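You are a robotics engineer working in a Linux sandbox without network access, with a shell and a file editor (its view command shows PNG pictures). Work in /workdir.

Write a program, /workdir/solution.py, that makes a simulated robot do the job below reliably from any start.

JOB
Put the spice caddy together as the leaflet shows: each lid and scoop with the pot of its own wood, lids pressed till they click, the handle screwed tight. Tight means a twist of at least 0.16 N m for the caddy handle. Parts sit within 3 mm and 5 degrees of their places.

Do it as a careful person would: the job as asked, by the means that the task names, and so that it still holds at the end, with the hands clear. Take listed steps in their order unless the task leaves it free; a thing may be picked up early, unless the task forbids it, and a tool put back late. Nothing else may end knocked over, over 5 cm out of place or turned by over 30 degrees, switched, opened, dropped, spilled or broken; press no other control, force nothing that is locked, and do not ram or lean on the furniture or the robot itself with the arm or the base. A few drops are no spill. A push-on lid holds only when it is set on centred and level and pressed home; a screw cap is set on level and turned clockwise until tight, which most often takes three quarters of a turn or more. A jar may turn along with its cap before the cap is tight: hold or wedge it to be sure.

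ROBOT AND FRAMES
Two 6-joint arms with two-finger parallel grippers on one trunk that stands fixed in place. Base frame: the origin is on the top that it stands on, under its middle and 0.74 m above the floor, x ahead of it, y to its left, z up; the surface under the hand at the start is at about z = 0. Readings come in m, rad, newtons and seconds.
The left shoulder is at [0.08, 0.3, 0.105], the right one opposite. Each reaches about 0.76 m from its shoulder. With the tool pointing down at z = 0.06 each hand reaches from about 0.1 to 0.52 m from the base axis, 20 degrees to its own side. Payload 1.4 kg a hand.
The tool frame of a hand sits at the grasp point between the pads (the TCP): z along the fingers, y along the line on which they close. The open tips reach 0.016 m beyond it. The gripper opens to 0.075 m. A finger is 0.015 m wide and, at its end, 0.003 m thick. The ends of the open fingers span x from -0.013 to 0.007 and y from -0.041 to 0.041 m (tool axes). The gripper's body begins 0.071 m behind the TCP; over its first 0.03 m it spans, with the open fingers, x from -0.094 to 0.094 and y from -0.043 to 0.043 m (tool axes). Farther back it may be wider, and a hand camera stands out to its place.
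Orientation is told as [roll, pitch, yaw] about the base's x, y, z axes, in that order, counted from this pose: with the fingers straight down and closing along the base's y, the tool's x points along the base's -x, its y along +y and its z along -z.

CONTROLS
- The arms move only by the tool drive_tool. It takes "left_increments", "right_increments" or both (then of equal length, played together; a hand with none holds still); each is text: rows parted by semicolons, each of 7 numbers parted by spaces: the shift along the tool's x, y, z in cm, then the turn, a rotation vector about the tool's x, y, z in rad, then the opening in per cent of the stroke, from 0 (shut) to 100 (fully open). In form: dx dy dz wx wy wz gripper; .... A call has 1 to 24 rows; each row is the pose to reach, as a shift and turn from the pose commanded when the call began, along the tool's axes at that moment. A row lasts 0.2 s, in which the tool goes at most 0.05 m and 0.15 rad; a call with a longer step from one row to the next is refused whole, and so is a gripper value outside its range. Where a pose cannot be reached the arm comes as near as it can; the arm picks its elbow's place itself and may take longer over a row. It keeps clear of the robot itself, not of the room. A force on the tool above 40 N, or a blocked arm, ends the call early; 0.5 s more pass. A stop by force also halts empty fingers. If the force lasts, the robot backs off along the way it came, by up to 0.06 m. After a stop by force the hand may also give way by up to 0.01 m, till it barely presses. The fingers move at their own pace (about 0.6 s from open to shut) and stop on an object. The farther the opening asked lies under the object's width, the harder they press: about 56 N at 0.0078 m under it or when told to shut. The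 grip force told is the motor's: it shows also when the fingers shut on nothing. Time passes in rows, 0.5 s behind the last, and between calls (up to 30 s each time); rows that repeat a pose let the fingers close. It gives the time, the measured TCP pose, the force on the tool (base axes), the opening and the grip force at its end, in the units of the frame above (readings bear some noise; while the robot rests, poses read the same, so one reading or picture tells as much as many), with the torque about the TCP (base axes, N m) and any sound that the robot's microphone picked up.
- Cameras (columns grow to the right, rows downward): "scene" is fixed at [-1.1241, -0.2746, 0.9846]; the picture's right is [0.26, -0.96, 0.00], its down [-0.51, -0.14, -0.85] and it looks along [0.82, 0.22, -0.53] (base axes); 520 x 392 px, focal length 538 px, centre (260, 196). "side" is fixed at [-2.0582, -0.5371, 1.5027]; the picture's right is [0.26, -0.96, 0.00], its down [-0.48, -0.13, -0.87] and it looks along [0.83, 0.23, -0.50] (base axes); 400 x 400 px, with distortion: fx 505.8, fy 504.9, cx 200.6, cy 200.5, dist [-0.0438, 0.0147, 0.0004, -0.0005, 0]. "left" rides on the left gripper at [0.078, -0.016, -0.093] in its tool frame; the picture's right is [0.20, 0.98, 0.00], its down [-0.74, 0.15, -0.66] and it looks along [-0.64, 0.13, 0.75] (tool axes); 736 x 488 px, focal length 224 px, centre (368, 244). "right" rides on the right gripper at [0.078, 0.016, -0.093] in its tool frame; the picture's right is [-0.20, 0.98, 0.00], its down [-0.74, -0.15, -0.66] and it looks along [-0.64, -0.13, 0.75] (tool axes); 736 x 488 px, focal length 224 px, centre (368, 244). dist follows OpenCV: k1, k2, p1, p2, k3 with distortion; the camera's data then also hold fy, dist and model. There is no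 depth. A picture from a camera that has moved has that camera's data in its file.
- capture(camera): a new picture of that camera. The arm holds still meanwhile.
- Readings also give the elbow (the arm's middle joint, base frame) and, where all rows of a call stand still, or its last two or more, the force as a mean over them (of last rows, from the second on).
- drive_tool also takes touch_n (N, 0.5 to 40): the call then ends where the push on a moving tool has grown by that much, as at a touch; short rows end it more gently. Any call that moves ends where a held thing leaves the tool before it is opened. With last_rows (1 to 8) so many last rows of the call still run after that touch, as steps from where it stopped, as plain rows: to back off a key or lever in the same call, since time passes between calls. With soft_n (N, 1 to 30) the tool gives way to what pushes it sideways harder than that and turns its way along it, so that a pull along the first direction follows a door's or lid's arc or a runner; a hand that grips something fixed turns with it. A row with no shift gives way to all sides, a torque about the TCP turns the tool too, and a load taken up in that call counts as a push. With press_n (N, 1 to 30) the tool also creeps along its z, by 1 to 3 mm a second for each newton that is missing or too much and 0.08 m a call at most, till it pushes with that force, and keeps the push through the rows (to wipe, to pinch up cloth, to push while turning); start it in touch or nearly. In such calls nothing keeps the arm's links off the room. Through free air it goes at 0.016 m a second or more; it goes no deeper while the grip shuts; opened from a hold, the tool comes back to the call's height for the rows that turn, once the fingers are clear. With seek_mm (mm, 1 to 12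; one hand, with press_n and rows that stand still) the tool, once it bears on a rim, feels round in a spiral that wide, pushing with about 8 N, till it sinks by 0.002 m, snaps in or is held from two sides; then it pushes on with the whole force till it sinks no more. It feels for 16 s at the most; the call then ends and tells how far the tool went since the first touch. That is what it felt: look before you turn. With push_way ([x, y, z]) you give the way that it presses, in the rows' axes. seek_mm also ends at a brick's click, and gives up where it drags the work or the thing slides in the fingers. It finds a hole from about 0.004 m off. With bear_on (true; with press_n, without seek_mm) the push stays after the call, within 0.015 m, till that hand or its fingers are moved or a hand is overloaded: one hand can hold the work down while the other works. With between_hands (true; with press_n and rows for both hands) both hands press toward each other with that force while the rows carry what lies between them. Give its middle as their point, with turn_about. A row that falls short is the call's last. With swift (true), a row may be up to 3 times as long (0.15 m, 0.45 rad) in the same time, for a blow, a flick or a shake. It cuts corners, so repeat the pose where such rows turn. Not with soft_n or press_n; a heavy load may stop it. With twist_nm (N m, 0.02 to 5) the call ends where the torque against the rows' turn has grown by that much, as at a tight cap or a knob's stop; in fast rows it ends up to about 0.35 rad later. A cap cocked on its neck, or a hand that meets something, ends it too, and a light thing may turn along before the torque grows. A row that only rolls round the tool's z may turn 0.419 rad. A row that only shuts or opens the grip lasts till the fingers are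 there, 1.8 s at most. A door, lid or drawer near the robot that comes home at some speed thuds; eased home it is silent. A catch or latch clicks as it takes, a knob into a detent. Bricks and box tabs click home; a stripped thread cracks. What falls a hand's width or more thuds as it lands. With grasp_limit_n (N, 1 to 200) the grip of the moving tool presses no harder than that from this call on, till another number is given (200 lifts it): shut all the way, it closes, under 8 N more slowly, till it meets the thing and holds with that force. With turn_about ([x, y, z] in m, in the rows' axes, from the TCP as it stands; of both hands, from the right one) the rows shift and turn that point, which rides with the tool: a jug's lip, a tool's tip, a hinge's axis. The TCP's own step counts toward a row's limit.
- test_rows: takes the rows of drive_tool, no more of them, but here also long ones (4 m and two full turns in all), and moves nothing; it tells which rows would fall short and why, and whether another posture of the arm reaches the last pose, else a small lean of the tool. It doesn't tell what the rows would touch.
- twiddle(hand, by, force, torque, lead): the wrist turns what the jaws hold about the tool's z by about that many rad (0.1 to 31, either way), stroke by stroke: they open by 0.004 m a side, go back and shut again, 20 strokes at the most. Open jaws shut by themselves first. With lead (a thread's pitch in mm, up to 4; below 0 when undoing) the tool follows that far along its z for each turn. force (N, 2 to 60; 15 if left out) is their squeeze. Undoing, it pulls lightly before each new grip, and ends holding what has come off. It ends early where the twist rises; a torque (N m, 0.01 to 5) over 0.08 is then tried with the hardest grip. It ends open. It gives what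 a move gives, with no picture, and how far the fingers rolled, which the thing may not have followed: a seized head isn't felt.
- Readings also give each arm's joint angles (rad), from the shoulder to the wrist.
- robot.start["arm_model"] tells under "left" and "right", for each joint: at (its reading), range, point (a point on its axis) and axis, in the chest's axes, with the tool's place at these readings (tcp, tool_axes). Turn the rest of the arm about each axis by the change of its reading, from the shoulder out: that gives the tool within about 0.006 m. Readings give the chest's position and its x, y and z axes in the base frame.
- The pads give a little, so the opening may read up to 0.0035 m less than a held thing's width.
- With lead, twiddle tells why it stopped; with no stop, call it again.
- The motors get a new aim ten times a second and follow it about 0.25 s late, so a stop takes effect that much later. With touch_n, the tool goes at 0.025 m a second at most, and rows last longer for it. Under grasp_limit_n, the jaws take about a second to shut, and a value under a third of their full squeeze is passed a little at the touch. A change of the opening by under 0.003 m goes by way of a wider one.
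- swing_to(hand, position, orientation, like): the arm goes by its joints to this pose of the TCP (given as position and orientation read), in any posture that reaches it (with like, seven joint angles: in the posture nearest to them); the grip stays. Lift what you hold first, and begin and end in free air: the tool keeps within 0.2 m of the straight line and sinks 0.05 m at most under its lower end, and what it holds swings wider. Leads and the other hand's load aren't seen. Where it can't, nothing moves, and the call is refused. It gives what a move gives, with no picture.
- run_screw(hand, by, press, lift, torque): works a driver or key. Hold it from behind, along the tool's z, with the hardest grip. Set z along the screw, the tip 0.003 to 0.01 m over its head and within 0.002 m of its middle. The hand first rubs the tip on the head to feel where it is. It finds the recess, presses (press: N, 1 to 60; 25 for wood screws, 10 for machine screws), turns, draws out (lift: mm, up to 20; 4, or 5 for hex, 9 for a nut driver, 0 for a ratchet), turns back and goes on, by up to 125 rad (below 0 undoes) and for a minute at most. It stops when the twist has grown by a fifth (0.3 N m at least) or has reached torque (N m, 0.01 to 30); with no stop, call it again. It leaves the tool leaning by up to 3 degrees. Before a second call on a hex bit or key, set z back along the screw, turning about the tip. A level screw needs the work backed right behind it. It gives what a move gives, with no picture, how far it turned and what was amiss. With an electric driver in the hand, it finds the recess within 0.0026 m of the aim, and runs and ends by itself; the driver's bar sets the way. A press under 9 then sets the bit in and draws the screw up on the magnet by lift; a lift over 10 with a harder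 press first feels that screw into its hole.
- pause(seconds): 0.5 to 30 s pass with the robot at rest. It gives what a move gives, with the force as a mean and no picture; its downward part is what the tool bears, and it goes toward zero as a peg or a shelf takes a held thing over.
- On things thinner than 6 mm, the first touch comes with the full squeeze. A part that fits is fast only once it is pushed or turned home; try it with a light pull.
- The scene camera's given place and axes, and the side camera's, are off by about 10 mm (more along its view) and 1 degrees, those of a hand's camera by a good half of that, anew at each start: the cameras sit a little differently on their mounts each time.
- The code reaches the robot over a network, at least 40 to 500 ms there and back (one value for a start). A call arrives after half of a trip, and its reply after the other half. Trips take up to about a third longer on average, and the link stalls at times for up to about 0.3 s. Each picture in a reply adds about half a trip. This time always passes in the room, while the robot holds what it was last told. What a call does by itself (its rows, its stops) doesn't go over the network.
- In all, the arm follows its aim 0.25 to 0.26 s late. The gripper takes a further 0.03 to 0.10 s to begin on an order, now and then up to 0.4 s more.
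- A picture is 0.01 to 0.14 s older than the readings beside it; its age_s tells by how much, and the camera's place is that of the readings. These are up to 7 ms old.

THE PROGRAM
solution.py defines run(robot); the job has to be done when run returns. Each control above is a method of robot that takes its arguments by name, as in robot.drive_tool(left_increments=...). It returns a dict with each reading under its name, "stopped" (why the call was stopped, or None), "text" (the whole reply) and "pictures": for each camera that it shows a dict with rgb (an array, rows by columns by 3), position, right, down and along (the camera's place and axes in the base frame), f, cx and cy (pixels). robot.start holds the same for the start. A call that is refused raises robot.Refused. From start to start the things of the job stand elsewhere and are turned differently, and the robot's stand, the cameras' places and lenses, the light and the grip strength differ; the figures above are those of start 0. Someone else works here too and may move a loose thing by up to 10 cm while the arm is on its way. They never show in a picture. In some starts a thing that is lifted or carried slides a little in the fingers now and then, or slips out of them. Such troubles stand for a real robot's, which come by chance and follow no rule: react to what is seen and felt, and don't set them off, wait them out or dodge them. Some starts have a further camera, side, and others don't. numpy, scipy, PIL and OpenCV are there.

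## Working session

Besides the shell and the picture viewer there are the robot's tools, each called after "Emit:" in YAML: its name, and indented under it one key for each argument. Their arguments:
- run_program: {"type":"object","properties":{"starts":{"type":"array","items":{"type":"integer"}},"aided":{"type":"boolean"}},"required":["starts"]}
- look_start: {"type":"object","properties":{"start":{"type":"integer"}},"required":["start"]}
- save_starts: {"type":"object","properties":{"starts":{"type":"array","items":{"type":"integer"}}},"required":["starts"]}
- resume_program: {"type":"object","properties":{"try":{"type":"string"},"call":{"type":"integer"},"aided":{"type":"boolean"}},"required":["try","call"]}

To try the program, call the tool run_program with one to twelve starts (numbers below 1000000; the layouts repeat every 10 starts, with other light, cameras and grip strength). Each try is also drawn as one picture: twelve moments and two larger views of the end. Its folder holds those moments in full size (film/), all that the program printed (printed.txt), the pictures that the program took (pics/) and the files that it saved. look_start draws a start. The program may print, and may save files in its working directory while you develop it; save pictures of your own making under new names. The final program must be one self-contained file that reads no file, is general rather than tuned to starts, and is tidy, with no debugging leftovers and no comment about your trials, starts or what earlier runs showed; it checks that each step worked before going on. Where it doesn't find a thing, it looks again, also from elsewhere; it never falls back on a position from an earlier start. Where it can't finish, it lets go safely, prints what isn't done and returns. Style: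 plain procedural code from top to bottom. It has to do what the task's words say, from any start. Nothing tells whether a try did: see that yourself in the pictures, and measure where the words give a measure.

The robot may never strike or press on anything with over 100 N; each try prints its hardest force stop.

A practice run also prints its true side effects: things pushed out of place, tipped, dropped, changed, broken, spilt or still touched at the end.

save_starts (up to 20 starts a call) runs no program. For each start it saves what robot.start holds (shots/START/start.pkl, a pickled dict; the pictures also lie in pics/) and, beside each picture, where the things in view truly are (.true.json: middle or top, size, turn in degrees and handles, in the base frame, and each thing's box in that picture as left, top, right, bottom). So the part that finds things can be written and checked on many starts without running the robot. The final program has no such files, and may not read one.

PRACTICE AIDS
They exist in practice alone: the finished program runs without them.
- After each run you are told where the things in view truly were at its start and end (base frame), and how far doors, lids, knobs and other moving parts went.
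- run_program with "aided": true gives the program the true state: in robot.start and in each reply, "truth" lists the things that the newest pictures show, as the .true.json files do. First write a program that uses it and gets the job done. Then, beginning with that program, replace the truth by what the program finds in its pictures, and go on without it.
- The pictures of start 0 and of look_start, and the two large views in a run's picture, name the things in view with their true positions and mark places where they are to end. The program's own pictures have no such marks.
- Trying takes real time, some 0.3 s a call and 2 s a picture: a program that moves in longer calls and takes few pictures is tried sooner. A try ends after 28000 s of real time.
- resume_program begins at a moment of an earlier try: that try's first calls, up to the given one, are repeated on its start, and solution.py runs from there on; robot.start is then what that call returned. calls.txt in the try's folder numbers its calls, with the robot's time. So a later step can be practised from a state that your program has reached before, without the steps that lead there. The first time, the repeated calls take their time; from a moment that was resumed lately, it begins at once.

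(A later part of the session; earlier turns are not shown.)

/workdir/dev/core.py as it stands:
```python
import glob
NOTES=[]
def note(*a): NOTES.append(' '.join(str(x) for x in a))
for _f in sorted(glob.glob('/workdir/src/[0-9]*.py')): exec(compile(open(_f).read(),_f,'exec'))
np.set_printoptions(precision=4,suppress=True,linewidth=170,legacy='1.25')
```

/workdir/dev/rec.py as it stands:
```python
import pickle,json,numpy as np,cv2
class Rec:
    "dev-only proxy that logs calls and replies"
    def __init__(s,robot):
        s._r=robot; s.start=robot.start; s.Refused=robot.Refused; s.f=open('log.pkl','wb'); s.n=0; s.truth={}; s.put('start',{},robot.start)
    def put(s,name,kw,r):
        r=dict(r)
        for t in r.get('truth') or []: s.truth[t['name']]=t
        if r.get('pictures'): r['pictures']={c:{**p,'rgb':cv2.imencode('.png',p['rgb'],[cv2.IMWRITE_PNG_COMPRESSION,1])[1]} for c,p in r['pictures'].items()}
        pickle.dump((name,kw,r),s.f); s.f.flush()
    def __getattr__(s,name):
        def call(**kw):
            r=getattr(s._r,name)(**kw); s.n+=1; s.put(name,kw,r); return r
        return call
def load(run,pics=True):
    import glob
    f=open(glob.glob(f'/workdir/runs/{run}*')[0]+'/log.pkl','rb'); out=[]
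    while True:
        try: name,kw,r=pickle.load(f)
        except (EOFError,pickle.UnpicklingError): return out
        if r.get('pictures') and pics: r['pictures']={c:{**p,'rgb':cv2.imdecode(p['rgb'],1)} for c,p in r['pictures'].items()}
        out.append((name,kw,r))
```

```bash
cd /workdir; ls; ls src dev runs; wc -l src/*.py dev/*.py; cat solution.py
```

```text
dev
pics
runs
shots
solution.py
src
start0
dev:
__pycache__
board0.pkl
bundle.py
cal0.py
col0.py
core.py
data.py
fing0.py
fing1.py
fit0.py
kin0.py
layouts.py
lib.py
meas0.py
rec.py
shape2.py
shape3.py
shape4.py
shapefit.py
surv.py
surv2.py
view.py

runs:
002_start4
003_start4
004_start4
005_start4
006_start20
006_start21
006_start22
006_start23
006_start24
006_start25
006_start26
006_start27
006_start28
006_start29

src:
10_frames.py
20_shapes.py
25_things.py
30_arm.py
40_fit.py
50_belief.py
60_find.py
   79 src/10_frames.py
   81 src/20_shapes.py
   87 src/25_things.py
   66 src/30_arm.py
  136 src/40_fit.py
  136 src/50_belief.py
  260 src/60_find.py
   36 dev/bundle.py
   28 dev/cal0.py
   28 dev/col0.py
    5 dev/core.py
   16 dev/data.py
   15 dev/fing0.py
   31 dev/fing1.py
   92 dev/fit0.py
   20 dev/kin0.py
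   26 dev/layouts.py
   87 dev/lib.py
   15 dev/meas0.py
   22 dev/rec.py
   40 dev/shape2.py
   18 dev/shape3.py
   22 dev/shape4.py
   69 dev/shapefit.py
   27 dev/surv.py
   19 dev/surv2.py
   47 dev/view.py
 1508 total
import sys; sys.path.insert(0,'/workdir/dev')
from core import *
from rec import Rec
def run(robot):
    robot=Rec(robot); S={'r':robot.start}
    def drive(h,poses,g=100,**kw):
        now=inv(read_pose(S['r'],h)); rows=[]
        for P in poses:
            v=to_vector(now@P); rows.append(' '.join('%.4f'%x for x in [*(v[:3]*100),*v[3:],g]))
        r=S['r']=robot.drive_tool(**{h+'_increments':';'.join(rows)},**kw)
        e=to_vector(inv(poses[-1])@read_pose(r,h)); print(h,len(rows),(e[:3]*1000).round(1),(e[3:]/DEG).round(1),r['stopped'],r['time_s'])
    def goq(h,q,g=100):
        q0=joints_for(h,read_pose(S['r'],h)); n=1
        while True:
            P=tool_at(h,np.linspace(q0,q,n+1)); d=np.array([to_vector(inv(a)@b) for a,b in zip(P,P[1:])])
            if norm(d[:,:3],axis=1).max()<.04 and norm(d[:,3:],axis=1).max()<.13: break
            n+=1
        P=list(P[1:])+[P[-1]]
        while P: drive(h,P[:24],g); P=P[24:]
    def look(h,az,pitch,q1=-.3): return np.array([-SIDES[h]*az*DEG,q1,np.pi-pitch*DEG-1.48-q1,1.48,np.pi/2,0])
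    for h,lst in (('left',[(70,35),(15,35),(-45,35),(-85,10),(-10,10),(65,10)]),('right',[(0,35),(55,35),(95,10),(20,10)])):
        q=joints_for(h,read_pose(S['r'],h)); az=-SIDES[h]*q[0]
        P=read_pose(S['r'],h); goq(h,joints_for(h,shift(*P[:2,3],.16)@facing(az,8*DEG)))
        goq(h,look(h,az/DEG,25))
        for az,p in lst:
            goq(h,look(h,az,p)); robot.capture(camera=h)
        goq(h,look(h,0,10),40); robot.capture(camera=h)
        goq(h,look(h,10*SIDES[h],10),0); robot.capture(camera=h)
```

```bash
cd /workdir; cat src/10_frames.py src/20_shapes.py src/25_things.py
```

```text
from types import SimpleNamespace

import cv2
import numpy as np
from scipy.spatial import ConvexHull
from scipy.spatial.transform import Rotation

MM = 0.001
DEG = np.pi / 180
UP = np.array([0.0, 0.0, 1.0])
inv = np.linalg.inv
norm = np.linalg.norm


# ---------------------------------------------------------------- poses as 4 x 4 matrices

def shift(x=0.0, y=0.0, z=0.0):
    pose = np.tile(np.eye(4), np.broadcast(x, y, z).shape + (1, 1))
    pose[..., 0, 3], pose[..., 1, 3], pose[..., 2, 3] = x, y, z
    return pose


def turn(axis, angle):
    """The turn about "x", "y" or "z"; an array of angles gives an array of poses."""
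    i, j = {"x": (1, 2), "y": (2, 0), "z": (0, 1)}[axis]
    pose = np.tile(np.eye(4), np.shape(angle) + (1, 1))
    pose[..., i, i] = pose[..., j, j] = np.cos(angle)
    pose[..., j, i], pose[..., i, j] = np.sin(angle), -np.sin(angle)
    return pose


def to_pose(vector):
    """The pose of a shift and a rotation vector."""
    pose = shift(*vector[:3])
    pose[:3, :3] = cv2.Rodrigues(np.array(vector[3:], float))[0]
    return pose


def to_vector(pose):
    return np.r_[pose[:3, 3], Rotation.from_matrix(pose[:3, :3]).as_rotvec()]


def adjoint(pose):
    """Takes a small shift and turn from the pose's own axes into those it is given in."""
    axes = pose[:3, :3]
    return np.block([[axes, np.cross(pose[:3, 3], axes.T).T], [np.zeros((3, 3)), axes]])


def doubt(across, up, tilt, spin):
    """The covariance of a pose."""
    return np.diag(np.square([across, across, up, tilt, tilt, spin]))


def apply(pose, points):
    return np.asarray(points) @ pose[:3, :3].T + pose[:3, 3]


def unit(vectors):
    return vectors / np.maximum(norm(vectors, axis=-1, keepdims=True), 1e-12)


def dot(a, b):
    return np.sum(a * b, axis=-1)


def yaw_of(pose):
    return np.arctan2(pose[1, 0], pose[0, 0])


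def tilt_of(pose):
    return np.arccos(np.clip(pose[2, 2], -1, 1))


def subdivide(line, step):
    """The corners of a line with points put in between, at most step apart."""
    line = np.array(line, float)
    pieces = [np.linspace(a, b, max(1, int(np.ceil(norm(b - a) / step))), endpoint=False)
              for a, b in zip(line, line[1:])]
    return np.vstack(pieces + [line[-1:]])


# ---------------------------------------------------------------- the shapes of things
# A shape has edges to fit to pictures, convex pieces that hide what lies behind them, and
# blocks (x, y, z, half length, half width, rounding, half height) to keep clear of.

OUTER, INNER = 1, -1


def edge_set(start, end, face, other, rim=0):
    """Edges between two faces. A rim shows as a step from a lit face to a shaded one."""
    count = len(start)
    return {"at": (start + end) / 2, "along": end - start, "face": np.broadcast_to(face, (count, 3)),
            "other": np.broadcast_to(other, (count, 3)), "rim": np.full(count, rim)}


def skin_edges(rings):
    """The convex edges of a skin laid over a stack of closed rings."""
    ahead = np.roll(rings, -1, axis=1)
    normal = unit(np.cross(ahead[1:] - rings[:-1], rings[1:] - ahead[:-1]))
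    middle = (rings[1:] + rings[:-1] + ahead[1:] + ahead[:-1]) / 4
    sets = []
    for group in ((rings[1:-1], ahead[1:-1], normal[:-1], normal[1:], middle[1:]),
                  (rings[:-1], rings[1:], np.roll(normal, 1, axis=1), normal, middle)):
        start, end, face, other, beyond = (part.reshape(-1, 3) for part in group)
        keep = (dot(face, unit(beyond - start)) < -1e-3) & (norm(end - start, axis=1) > 1e-5)
        sets.append(edge_set(start[keep], end[keep], face[keep], other[keep]))
    return sets


def rim_edges(ring, side):
    """The rim of a level face, counter-clockwise: round the face (OUTER) or a hollow in it (INNER)."""
    ahead = np.roll(ring, -1, axis=0)
    return edge_set(ring, ahead, UP, unit(np.cross(ahead - ring, UP)) * side, side)


def convex(points):
    hull = ConvexHull(np.reshape(points, (-1, 3)))
    points = hull.points[hull.vertices]
    middle = (points.min(axis=0) + points.max(axis=0)) / 2
    return {"points": points, "planes": np.unique(hull.equations.round(6), axis=0),
            "middle": middle, "radius": norm(points - middle, axis=1).max()}


def shape(edge_sets, pieces, blocks, **more):
    edges = {key: np.concatenate([edges[key] for edges in edge_sets]) for key in edge_sets[0]}
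    return dict(more, edges=edges, pieces=[convex(piece) for piece in pieces], blocks=np.array(blocks, float) * MM)


def circle(radius, z, x=0.0, y=0.0, count=60):
    angle = np.arange(count) * 2 * np.pi / count
    return np.c_[x + radius * np.cos(angle), y + radius * np.sin(angle), np.full(count, z)] * MM


def oblong(half_x, half_y, z, x=0.0, y=0.0, rounding=0.0, step=5.0):
    arc = np.linspace(0, np.pi / 2, 5 if rounding else 1)
    corners = [(x + sx * (half_x - rounding) + rounding * np.cos(a + k * np.pi / 2),
                y + sy * (half_y - rounding) + rounding * np.sin(a + k * np.pi / 2), z)
               for k, (sx, sy) in enumerate([(1, 1), (-1, 1), (-1, -1), (1, -1)]) for a in arc]
    return subdivide(corners + corners[:1], step)[:-1] * MM


def capped(rings):
    """A stack of rings with both its ends closed."""
    rings = np.array(rings)
    ends = rings.mean(axis=1, keepdims=True).repeat(rings.shape[1], axis=1)
    return np.concatenate([ends[:1], rings, ends[-1:]])


def lathe(outline, x=0.0, y=0.0, count=60):
    """The rings of a (radius, height) outline."""
    return np.array([circle(r, z, x, y, count) for r, z in subdivide(outline, 3.0)])


def turned_shape(sections, rims=(), **more):
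    """A part made on a lathe, from the outlines of its convex sections."""
    outline = list(dict.fromkeys(point for section in sections for point in section))
    pieces = [[circle(r, z, count=24) for r, z in section] for section in sections]
    blocks = [(0, 0, (s[0][1] + s[-1][1]) / 2, 0, 0, max(r for r, z in s), (s[-1][1] - s[0][1]) / 2)
              for s in sections]
    return shape(skin_edges(capped(lathe(outline))) + list(rims), pieces, blocks, round=True, **more)


def pot_shape(r):
    return turned_shape([[(r - 1.5, 0), (r, 1.5), (r, 49.7), (r - 0.3, 50)]],
                        [rim_edges(circle(r - 5.1, 50), INNER)], kind="pot")


def lid_shape(r):
    return turned_shape([[(r - 5.2, 0), (r - 5, 4.5)], [(r - 0.5, 4.5), (r, 5), (r, 10.7), (r - 2, 12.7)],
                         [(6.8, 12.7), (6.8, 19.3)], [(6.8, 19.3), (9.2, 22.1), (9.2, 30), (6.7, 32)]], kind="lid")


def handle_shape():
    return turned_shape([[(12.4, 0), (13, 0.6), (13, 17.3), (7.9, 29.6)], [(7.9, 29.6), (7.4, 74.9)],
                         [(7.4, 74.9), (9.9, 83.3)], [(9.9, 83.3), (16, 90.2), (16, 104.3), (14.5, 106.9), (5.8, 112)]],
                        kind="handle")


def scoop_shape():
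    cuts = subdivide([(-34.5, 2.6, 2.2, 8.1), (-33.7, 5, 1.1, 9.2), (-31, 8.4, 0.6, 9.7), (-26, 9, 0.6, 10.3),
                      (-20, 8.1, 0.6, 11), (-12, 6.3, 0.7, 12), (-4, 5.2, 0.5, 13), (1, 5.6, 0.4, 13.7),
                      (5, 8, 0.3, 14.2), (10, 12.1, 2.9, 14), (15, 14.2, 7.2, 14)], 2.5)
    stem = np.array([oblong(half, (top - foot) / 2, x, y=(top + foot) / 2, rounding=1.2, step=99)[:, [2, 0, 1]]
                     for x, half, foot, top in cuts])
    bowl = lathe([(4.6, 0), (8.5, 2), (11.2, 5), (14.2, 10), (15, 12), (15, 13.5), (13.7, 14)], 19.5, count=48)
    bowl_edges = [{key: value[edges["at"][:, 0] > 8 * MM] for key, value in edges.items()}
                  for edges in skin_edges(capped(bowl))]
    rims = [rim_edges(circle(12, 14, 19.5, count=36), INNER), rim_edges(circle(4.5, 10.2, PEG_X, count=16), INNER)]
    pieces = [stem[cuts[:, 0] <= -4], stem[(cuts[:, 0] >= -4) & (cuts[:, 0] <= 2)], stem[cuts[:, 0] >= 1], bowl[:, ::2]]
    blocks = [(-24.5, 0, 5.5, 1, 0, 9, 5.5), (-7, 0, 6.5, 10, 0, 6, 6.5), (19.5, 0, 7, 0, 0, 15, 7)]
    return shape(skin_edges(capped(stem)[:-1]) + bowl_edges + rims, pieces, blocks, round=False, kind="scoop")


def board_shape():
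    slab = capped([oblong(125, 84.6, z, rounding=11.8) for z in (1.1, BOARD_TOP)])
    edges, pieces = skin_edges(slab) + [rim_edges(slab[2], OUTER)], [slab]
    blocks = [(0, 0, 10, 113, 72.6, 12, 10), (0, STUD_Y, 27, 0, 0, 4, 7)]
    for radius, x in WOODS.values():
        peg = capped(lathe([(2.4, BOARD_TOP), (2.4, 28.6), (1.4, 30)], x + PEG_X, SLOT_Y, 12))
        edges += skin_edges(peg) + [rim_edges(circle(radius + 0.6, BOARD_TOP, x, SOCKET_Y), INNER),
                                    rim_edges(oblong(36.3, 17.3, BOARD_TOP, x, SLOT_Y), INNER)]
        pieces.append(peg)
        blocks.append((x + PEG_X, SLOT_Y, 25, 0, 0, 2.4, 5))
    pieces.append(lathe([(4, BOARD_TOP), (4, 34)], 0, STUD_Y, 12))
    return shape(edges, pieces, blocks, round=False, kind="board")


def rest_shape():
    rails = [capped([oblong(105, 6.5, z, y=y) for z in (0.5, 14)]) for y in (-19, 19)]
    bars = [[oblong(6, 13, z, x) for z in (0, 7)] for x in (-95, 95)]
    blocks = [(0, y, 7, 105, 6.5, 0, 7) for y in (-19, 19)] + [(x, 0, 3.5, 6, 13, 0, 3.5) for x in (-95, 95)]
    return shape(skin_edges(rails[0]) + skin_edges(rails[1]), rails + bars, blocks, round=False, kind="rest")


def leaflet_shape():
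    """A card that leans back from its front edge, with a foot behind it."""
    slope = np.linspace((-95, 0), (59.5, 260.3), 27)
    card = np.array([oblong(212, 1, z, y=y, step=15) for y, z in slope])
    blocks = [(0, (y + 90) / 2, z + 10, 212, (96 - y) / 2, 0, 10) for y, z in slope[::2]]
    return shape(skin_edges(capped(card)), [card], blocks, round=False, kind="leaflet")


def fingers_shape(opening):
    """The fingers in the tool's frame, and the gripper's body as far as it hides things."""
    cuts = subdivide([(-40, 5.9, -55.8, 2.7, 19.3), (-11.7, 5.9, -29.9, 0.9, 7.5), (3.7, 5.8, -16, 0, 4.9),
                      (15.5, 5.7, -5, 0, 2.8)], 3.0)
    edges, pieces = [], [[oblong(53, 64, z, -41) for z in (-55, -75)], [oblong(55, 45, z, -41) for z in (-75, -150)]]
    for side in (1, -1):
        rings = np.array([[(front, inner, z), (front, outer, z), (rear, min(outer, inner + 3), z), (rear, inner, z)]
                          for z, front, rear, inner, outer in np.vstack([[-62, 5.9, -76, 4, 28.5], cuts])])
        rings = (rings[:, ::side] * MM + [0, opening / 2, 0]) * [1, side, 1]
        edges += skin_edges(capped(rings[1:])[1:])
        pieces += [rings[rings[:, 0, 2] < -11 * MM], rings[rings[:, 0, 2] > -12 * MM]]
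    return shape(edges, pieces, [])


BOARD_TOP, SOCKET_Y, STUD_Y, SLOT_Y, PEG_X = 20.0, 46.3, -7.5, -57.6, -24.5
WOODS = {"ash": (28.0, -80.0), "cherry": (25.5, 0.0), "walnut": (23.0, 80.0)}

# The parts in the leaflet's order, with their places in the board's frame.
SHAPES = {"handle": handle_shape()}
PLACES = {"handle": shift(0, STUD_Y * MM, BOARD_TOP * MM)}
for kind, make, y, z in (("pot", pot_shape, SOCKET_Y, 12), ("lid", lid_shape, SOCKET_Y, 57.5),
                         ("scoop", lambda radius: scoop_shape(), SLOT_Y, 18)):
    for wood, (radius, x) in WOODS.items():
        SHAPES[f"{wood} {kind}"], PLACES[f"{wood} {kind}"] = make(radius), shift(x * MM, y * MM, z * MM)
SHAPES.update(board=board_shape(), rest=rest_shape(), leaflet=leaflet_shape())
```

```bash
cd /workdir; cat src/30_arm.py src/40_fit.py src/50_belief.py
```

```text
# ---------------------------------------------------------------- the arms
# The six joints of an arm: base, shoulder, elbow, wrist pitch, wrist yaw and roll.

SIDES = {"left": 1, "right": -1}
UPPER_ARM, FOREARM, FOREARM_BEND, WRIST = 0.264, np.hypot(0.245, 0.06), np.arctan2(0.06, 0.245), 0.074
LOWEST = np.array([-2.583, -1.536, 0.035, -1.536, 0.035, -2.059])
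HIGHEST = np.array([3.019, 2.059, 3.054, 1.536, 3.107, 2.059])
DOWN = turn("y", np.pi)
TOOL = DOWN @ shift(0.044, 0, 0.1664)
STROKE = 75 * MM


def arm_base(hand):
    return np.array([0.06, 0.3 * SIDES[hand], 0.105])


def links(hand, joints):
    """The poses of upper arm, forearm, wrist and tool at these joint angles."""
    side, q = SIDES[hand], np.moveaxis(np.asarray(joints, float), -1, 0)
    upper = shift(*arm_base(hand)) @ turn("z", -side * q[0]) @ shift(0.02) @ turn("y", q[1])
    fore = upper @ shift(z=UPPER_ARM) @ turn("y", q[2] - FOREARM_BEND)
    wrist = fore @ shift(z=FOREARM) @ turn("y", q[3] + FOREARM_BEND - np.pi)
    tool = wrist @ shift(z=-WRIST) @ turn("x", side * (q[4] - np.pi / 2)) @ turn("z", side * q[5]) @ TOOL
    return upper, fore, wrist, tool


def tool_at(hand, joints):
    return links(hand, joints)[3]


def joints_for(hand, tool):
    """The joint angles that bring the tool to these poses; not a number beyond the arm's length."""
    side, flange = SIDES[hand], tool @ inv(TOOL)
    x, y, z = np.moveaxis(flange[..., :3, 3] - arm_base(hand), -1, 0)
    bearing = np.arctan2(y, x)
    local = turn("z", -bearing) @ flange
    pitch = np.arctan2(local[..., 0, 2], local[..., 2, 2])
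    yaw = np.arcsin(np.clip(-local[..., 1, 2], -1, 1))
    roll = np.arctan2(local[..., 1, 0], local[..., 1, 1])
    out, up = np.hypot(x, y) - 0.02 + WRIST * np.sin(pitch), z + WRIST * np.cos(pitch)
    cosine = (out ** 2 + up ** 2 - UPPER_ARM ** 2 - FOREARM ** 2) / (2 * UPPER_ARM * FOREARM)
    bend = np.arccos(np.where(np.abs(cosine) <= 1, cosine, np.nan))
    shoulder = np.arctan2(out, up) - np.arctan2(FOREARM * np.sin(bend), UPPER_ARM + FOREARM * np.cos(bend))
    elbow = bend + FOREARM_BEND
    return np.stack([-side * bearing, shoulder, elbow, pitch + np.pi - shoulder - elbow,
                     side * yaw + np.pi / 2, side * roll], axis=-1)


def leeway(joints):
    """How far the joints are from their limits and the elbow from being straight."""
    lowest = np.maximum(LOWEST, [-9, -9, FOREARM_BEND + 0.15, -9, 0.3, -9])
    highest = np.minimum(HIGHEST, [9, 9, 9, 9, np.pi - 0.3, 9])
    return np.nan_to_num(np.minimum(joints - lowest, highest - joints).min(axis=-1), nan=-1.0)


def facing(heading, pitch):
    """The tool pointing down, turned to a heading, its fingers then pitched forward."""
    return turn("z", heading) @ turn("y", -np.asarray(pitch)) @ DOWN


def read_pose(reply, hand):
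    pose = shift(*reply[hand + "_position"])
    pose[:3, :3] = Rotation.from_euler("xyz", reply[hand + "_orientation"]).as_matrix()
    return pose @ DOWN


# ---------------------------------------------------------------- fitting shapes to a picture

def project(view, points):
    """The pixels of points given in the camera's frame."""
    return points[..., :2] / np.maximum(points[..., 2:], 1e-3) * view["f"] + view["centre"]


def inside_picture(view, pixels, border=4):
    height, width = view["rgb"].shape[:2]
    return ((pixels >= border) & (pixels <= np.array([width, height]) - 1 - border)).all(axis=-1)


def sample(image, pixels):
    pixels = pixels.astype(np.float32)
    return cv2.remap(image, pixels[..., 0], pixels[..., 1], cv2.INTER_CUBIC, borderMode=cv2.BORDER_REPLICATE)


def hidden(points, form, pose, swell):
    """Which points, in the camera's frame, lie behind a shape swollen by so much."""
    back = inv(pose)
    start, eye = apply(back, points), back[:3, 3]
    rays = unit(start - eye)
    result = np.zeros(len(points), bool)
    for piece in form["pieces"]:
        middle = piece["middle"] - eye
        near = middle @ middle - (rays @ middle) ** 2 < (piece["radius"] + 2 * abs(swell)) ** 2
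        if near.any():
            normals, offsets = piece["planes"][:, :3], piece["planes"][:, 3] - swell
            here, there = start[near] @ normals.T + offsets, normals @ eye + offsets
            crossing = here / np.where(np.abs(here - there) < 1e-12, 1e-12, here - there)
            enter = np.where(here > 0, np.where(there > 0, 2.0, crossing), 0.0).max(axis=1)
            result[near] |= enter < np.where(there > 0, crossing, 1.0).min(axis=1)
    return result


def visible_edges(view, form, pose, others):
    """The edges of a shape at a pose in the camera's frame that the camera sees past the others."""
    edges = form["edges"]
    ray = unit(inv(pose)[:3, 3] - edges["at"])
    first, second = dot(edges["face"], ray), dot(edges["other"], ray)
    lit = (edges["rim"] != 0) & (first > 0.15) & ((second > 0.15) | (edges["rim"] == INNER) & (second < 0))
    index = np.nonzero(lit | (edges["rim"] == 0) & ((first > 0) != (second > 0)))[0]
    points = apply(pose, edges["at"][index])
    keep = inside_picture(view, project(view, points)) & (points[:, 2] > 0.02)
    keep[keep] = ~hidden(points[keep], form, pose, -0.5 * MM) | lit[index][keep]
    for other, other_pose, swell in others:
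        keep[keep] = ~hidden(points[keep], other, other_pose, swell)
    index, points = index[keep], points[keep]
    lit, face, other = lit[index], edges["face"][index], edges["other"][index]
    plane = np.cross(edges["along"][index], ray[index])
    plane *= np.sign(dot(plane, np.where(lit[:, None], other, face + other)))[:, None]
    pixels = project(view, points)
    length = norm(project(view, points + edges["along"][index] @ pose[:3, :3].T) - pixels, axis=1)
    return {"index": index, "at": edges["at"][index], "pixels": pixels, "lit": lit,
            "outward": unit((plane @ pose[:3, :3].T)[:, :2]), "weight": np.minimum(length / 3, 1)}


def find_steps(view, edges, reach):
    """For each edge, how far outward the picture's step in colour lies, and how strong it is."""
    offsets = np.arange(-reach - 1.5, reach + 1.6, 0.5)
    across = edges["pixels"][:, None] + offsets[:, None] * edges["outward"][:, None]
    along = (edges["outward"][:, ::-1] * [1, -1])[:, None]
    colours = sum(sample(view["rgb"], across + k * along) for k in (-1, 0, 1)) / 3
    inner = unit(colours[:, :2].sum(axis=1))
    change = colours[:, -2:].sum(axis=1) - colours[:, :2].sum(axis=1)
    change = unit(change - 0.7 * dot(change, inner)[:, None] * inner)
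    change[edges["lit"]] = -unit(np.ones(3))
    slope = dot(colours[:, 2:] - colours[:, :-2], change[:, None])
    peak = (slope[:, 1:-1] >= slope[:, :-2]) & (slope[:, 1:-1] >= slope[:, 2:])
    near = np.exp(-0.5 * (offsets[2:-2] / reach) ** 2)
    best = np.argmax(slope[:, 1:-1] * peak * near, axis=1)
    rows = np.arange(len(best))
    before, top, after = (slope[rows, best + k] for k in range(3))
    fine = np.clip(0.25 * (before - after) / np.minimum(before - 2 * top + after, -1e-6), -0.25, 0.25)
    return offsets[best + 2] + fine, np.maximum(top, 0) * peak[rows, best]


def fit(view, form, guess, spread, others=(), reaches=(8, 5, 3, 2, 2), start=None):
    """Moves a shape from a guess at its pose in the camera's frame onto the picture's edges.

    spread is the guess's covariance. Gives the pose, the number and the share of its visible
    edges that the picture bears out, and the curvature and the pull of their misses.
    """
    pose, prior = guess if start is None else start, inv(spread)
    for reach in reaches:
        edges = visible_edges(view, form, pose, others)
        if edges["weight"].sum() < 8:
            return {"pose": guess, "support": 0.0, "count": 0.0}
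        offset, strength = find_steps(view, edges, reach)
        found = edges["pixels"] + offset[:, None] * edges["outward"]
        trust = edges["weight"] * np.clip((strength - 2) / 8, 0, 1) / max(1.0, reach / 4) ** 2
        step = np.zeros(6)
        for _ in range(4):
            pose = pose @ to_pose(step)
            points = apply(pose, edges["at"])
            miss = dot(found - project(view, points), edges["outward"])
            slopes = np.c_[edges["outward"], -dot(edges["outward"], points[:, :2]) / points[:, 2]]
            slopes = (slopes * view["f"] / points[:, 2:]) @ pose[:3, :3]
            slopes = np.c_[slopes, np.cross(edges["at"], slopes)]
            weight = trust / (1 + (miss / (0.3 * reach)) ** 2)
            curvature, pull = slopes.T @ (slopes * weight[:, None]), slopes.T @ (weight * miss)
            drift = to_vector(inv(guess) @ pose)
            step = np.linalg.solve(curvature + prior, pull - prior @ drift)
    tolerance = 0.6 + 0.25 * MM * view["f"] / points[:, 2]
    count = edges["weight"] @ ((np.abs(miss) < tolerance) & (strength > 3))
    return {"pose": pose, "support": count / edges["weight"].sum(), "count": count,
            "curvature": curvature, "pull": pull, "strain": np.sqrt(drift @ prior @ drift)}


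def fit_widely(view, form, guess, spread, others=()):
    """The best of fits from several starts, as far apart as the guess's doubt asks for."""
    best = fit(view, form, guess, spread, others)
    if best["support"] < 0.85:
        sideways = np.c_[np.eye(2), -guess[:2, 3] / guess[2, 3]] @ guess[:3, :3] @ np.eye(3, 6)
        steps = spread @ sideways.T @ inv(np.linalg.cholesky(sideways @ spread @ sideways.T)).T
        for angle in np.arange(6) * np.pi / 3:
            start = guess @ to_pose(steps @ [1.6 * np.cos(angle), 1.6 * np.sin(angle)])
            other = fit(view, form, guess, spread, others, (12, 8, 5, 3, 2, 2), start)
            if other["count"] * other["support"] > best["count"] * best["support"]:
                best = other
            if best["support"] > 0.85:
                break
    return best


def silhouette(view, form, pose):
    """The pixels that a shape covers."""
    mask = np.zeros(view["rgb"].shape[:2], np.uint8)
    for piece in form["pieces"]:
        points = apply(pose, piece["points"])
        if (points[:, 2] > 0.01).any():
            corners = np.clip(project(view, points), -2e4, 2e4) * 16
            cv2.fillConvexPoly(mask, cv2.convexHull(corners.astype(np.int32)), 1, cv2.LINE_8, 4)
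    return mask > 0


# ---------------------------------------------------------------- what is known, and how well
# One Kalman filter holds each arm's joint offsets, the slack by which its tool is off besides,
# and the poses of the things.

THINGS = ["board", "leaflet", "rest", *PLACES]
STATES = {name: slice(6 * k, 6 * k + 6) for k, name in
          enumerate(["left", "right", "left slack", "right slack", *THINGS])}
OFFSET_DOUBT = np.diag(np.square(np.array([0.8, 0.8, 0.8, 2.5, 2.5, 2.5]) * DEG))
SLACK_DOUBT = doubt(0.8 * MM, 0.8 * MM, 0.25 * DEG, 0.25 * DEG)
SHAPE_DOUBT = doubt(0.15 * MM, 0.15 * MM, 0.1 * DEG, 0.1 * DEG)


def nominal_mount(hand):
    """The hand camera's pose in the tool's frame, as drawn."""
    side = SIDES[hand]
    mount = shift(0.0774, -0.016 * side, -0.0939)
    mount[:3, :3] = np.array([[0.2028 * side, 0.9792, 0], [-0.7386, 0.153 * side, -0.6565],
                              [-0.6429, 0.1331 * side, 0.7543]]).T
    return to_pose(to_vector(mount))


def new_job(robot):
    job = SimpleNamespace(robot=robot, reply=robot.start, doubt=np.zeros((6 * len(STATES),) * 2), shapes=dict(SHAPES),
                          offsets={}, mounts={}, table_colour={}, poses={}, held={}, fitted=[])
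    for hand in SIDES:
        job.offsets[hand], job.mounts[hand] = np.zeros(6), nominal_mount(hand)
        job.doubt[STATES[hand], STATES[hand]] = OFFSET_DOUBT
        believe(job, hand + " slack", np.eye(4), SLACK_DOUBT)
    return job


def believe(job, name, pose, spread):
    """Starts afresh with a thing at a pose; its spread is given in level axes."""
    turned, state = adjoint(shift(*-pose[:3, 3]) @ pose), STATES[name]
    job.poses[name] = pose
    job.doubt[state, :] = job.doubt[:, state] = 0
    job.doubt[state, state] = turned.T @ spread @ turned


def read_joints(job, hand):
    return joints_for(hand, read_pose(job.reply, hand))


def true_tool(job, hand, joints=None):
    """Where the tool truly is at these joint readings, or now."""
    joints = read_joints(job, hand) if joints is None else joints
    return tool_at(hand, joints + job.offsets[hand]) @ job.poses[hand + " slack"]


def camera_of(job, view):
    return true_tool(job, view["hand"], view["joints"]) @ job.mounts[view["hand"]]


def expect(job, view, name):
    """A thing's pose in the camera's frame, and how that changes with the filter's states."""
    hand = view["hand"]
    tools = true_tool(job, hand, view["joints"] + np.vstack([np.zeros(6), 1e-5 * np.eye(6)]))
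    lever = -adjoint(inv(job.poses[name]) @ tools[0])
    slopes = np.zeros((6, len(job.doubt)))
    slopes[:, STATES[name]], slopes[:, STATES[hand + " slack"]] = np.eye(6), lever
    slopes[:, STATES[hand]] = lever @ np.array([to_vector(inv(tools[0]) @ tool) / 1e-5 for tool in tools[1:]]).T
    return inv(tools[0] @ job.mounts[hand]) @ job.poses[name], slopes


def learn(job, view, name, seen):
    """Takes a fit of a thing into the filter."""
    taken = np.zeros(len(job.doubt))
    for _ in range(3):
        pose, slopes = expect(job, view, name)
        spread = slopes @ job.doubt @ slopes.T + SHAPE_DOUBT
        gain = job.doubt @ slopes.T @ inv(np.eye(6) + seen["curvature"] @ spread)
        miss = to_vector(inv(seen["pose"]) @ pose) - slopes @ taken
        step = gain @ (seen["pull"] - seen["curvature"] @ miss) - taken
        for hand in SIDES:
            job.offsets[hand] = job.offsets[hand] + step[STATES[hand]]
        for other, pose in job.poses.items():
            job.poses[other] = pose @ to_pose(step[STATES[other]])
        taken += step
    job.doubt = job.doubt - gain @ seen["curvature"] @ slopes @ job.doubt
    job.doubt = (job.doubt + job.doubt.T) / 2


def standing(job):
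    """The things that stand somewhere, and are known to."""
    return [name for name in THINGS if name in job.poses]


def in_the_way(job, view, but=None):
    """What may hide a thing from the camera: shapes, their poses in its frame and their margins."""
    hand, back = view["hand"], inv(camera_of(job, view))
    others = [(view["fingers"], inv(job.mounts[hand]), 1.2 * MM)]
    others += [(job.shapes[name], back @ job.poses[name], 0.0 if name in ("board", "rest") else 2 * MM)
               for name in standing(job) if name != but]
    if hand in job.held and job.held[hand]["name"] != but:
        held = job.held[hand]
        others.append((job.shapes[held["name"]], inv(job.mounts[hand]) @ held["pose"], 1.5 * MM))
    return others


def sight(job, view, name, least=0.7):
    """Looks for a thing where it is expected and learns from it. None means that it is out of view."""
    pose, slopes = expect(job, view, name)
    others = in_the_way(job, view, name)
    if visible_edges(view, job.shapes[name], pose, others)["weight"].sum() < 15:
        return None
    seen = fit_widely(view, job.shapes[name], pose, slopes @ job.doubt @ slopes.T + SHAPE_DOUBT, others)
    found = seen["support"] >= least and seen["strain"] < 5
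    if found:
        learn(job, view, name, seen)
    return found


def make_view(job, hand, picture):
    camera = shift(*picture["position"])
    camera[:3, :3] = np.array([picture["right"], picture["down"], picture["along"]]).T
    return {"hand": hand, "rgb": picture["rgb"].astype(np.float32), "f": picture["f"],
            "centre": np.array([picture["cx"], picture["cy"]]) - 0.5,
            "joints": joints_for(hand, to_pose(to_vector(camera)) @ inv(nominal_mount(hand))),
            "fingers": fingers_shape(min(job.reply[hand + "_opening"], STROKE))}


def attend(job, view):
    """Turns to a picture: the slack at the one before says nothing of this one's."""
    believe(job, view["hand"] + " slack", np.eye(4), SLACK_DOUBT)


def measure_mount(job, hand, views):
    """Finds where the camera sits on the hand from the fingers in its pictures."""
    guess = inv(nominal_mount(hand))
    spread = adjoint(inv(guess)) @ doubt(4 * MM, 7 * MM, 0.35 * DEG, 0.35 * DEG) @ adjoint(inv(guess)).T
    fits = sorted((fit_widely(view, view["fingers"], guess, spread) for view in views), key=lambda seen: -seen["count"])
    best = [to_vector(inv(guess) @ seen["pose"]) for seen in fits[:3]]
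    job.mounts[hand] = inv(guess @ to_pose(np.median(best, axis=0)))
    return fits[0]["support"] > 0.7
```

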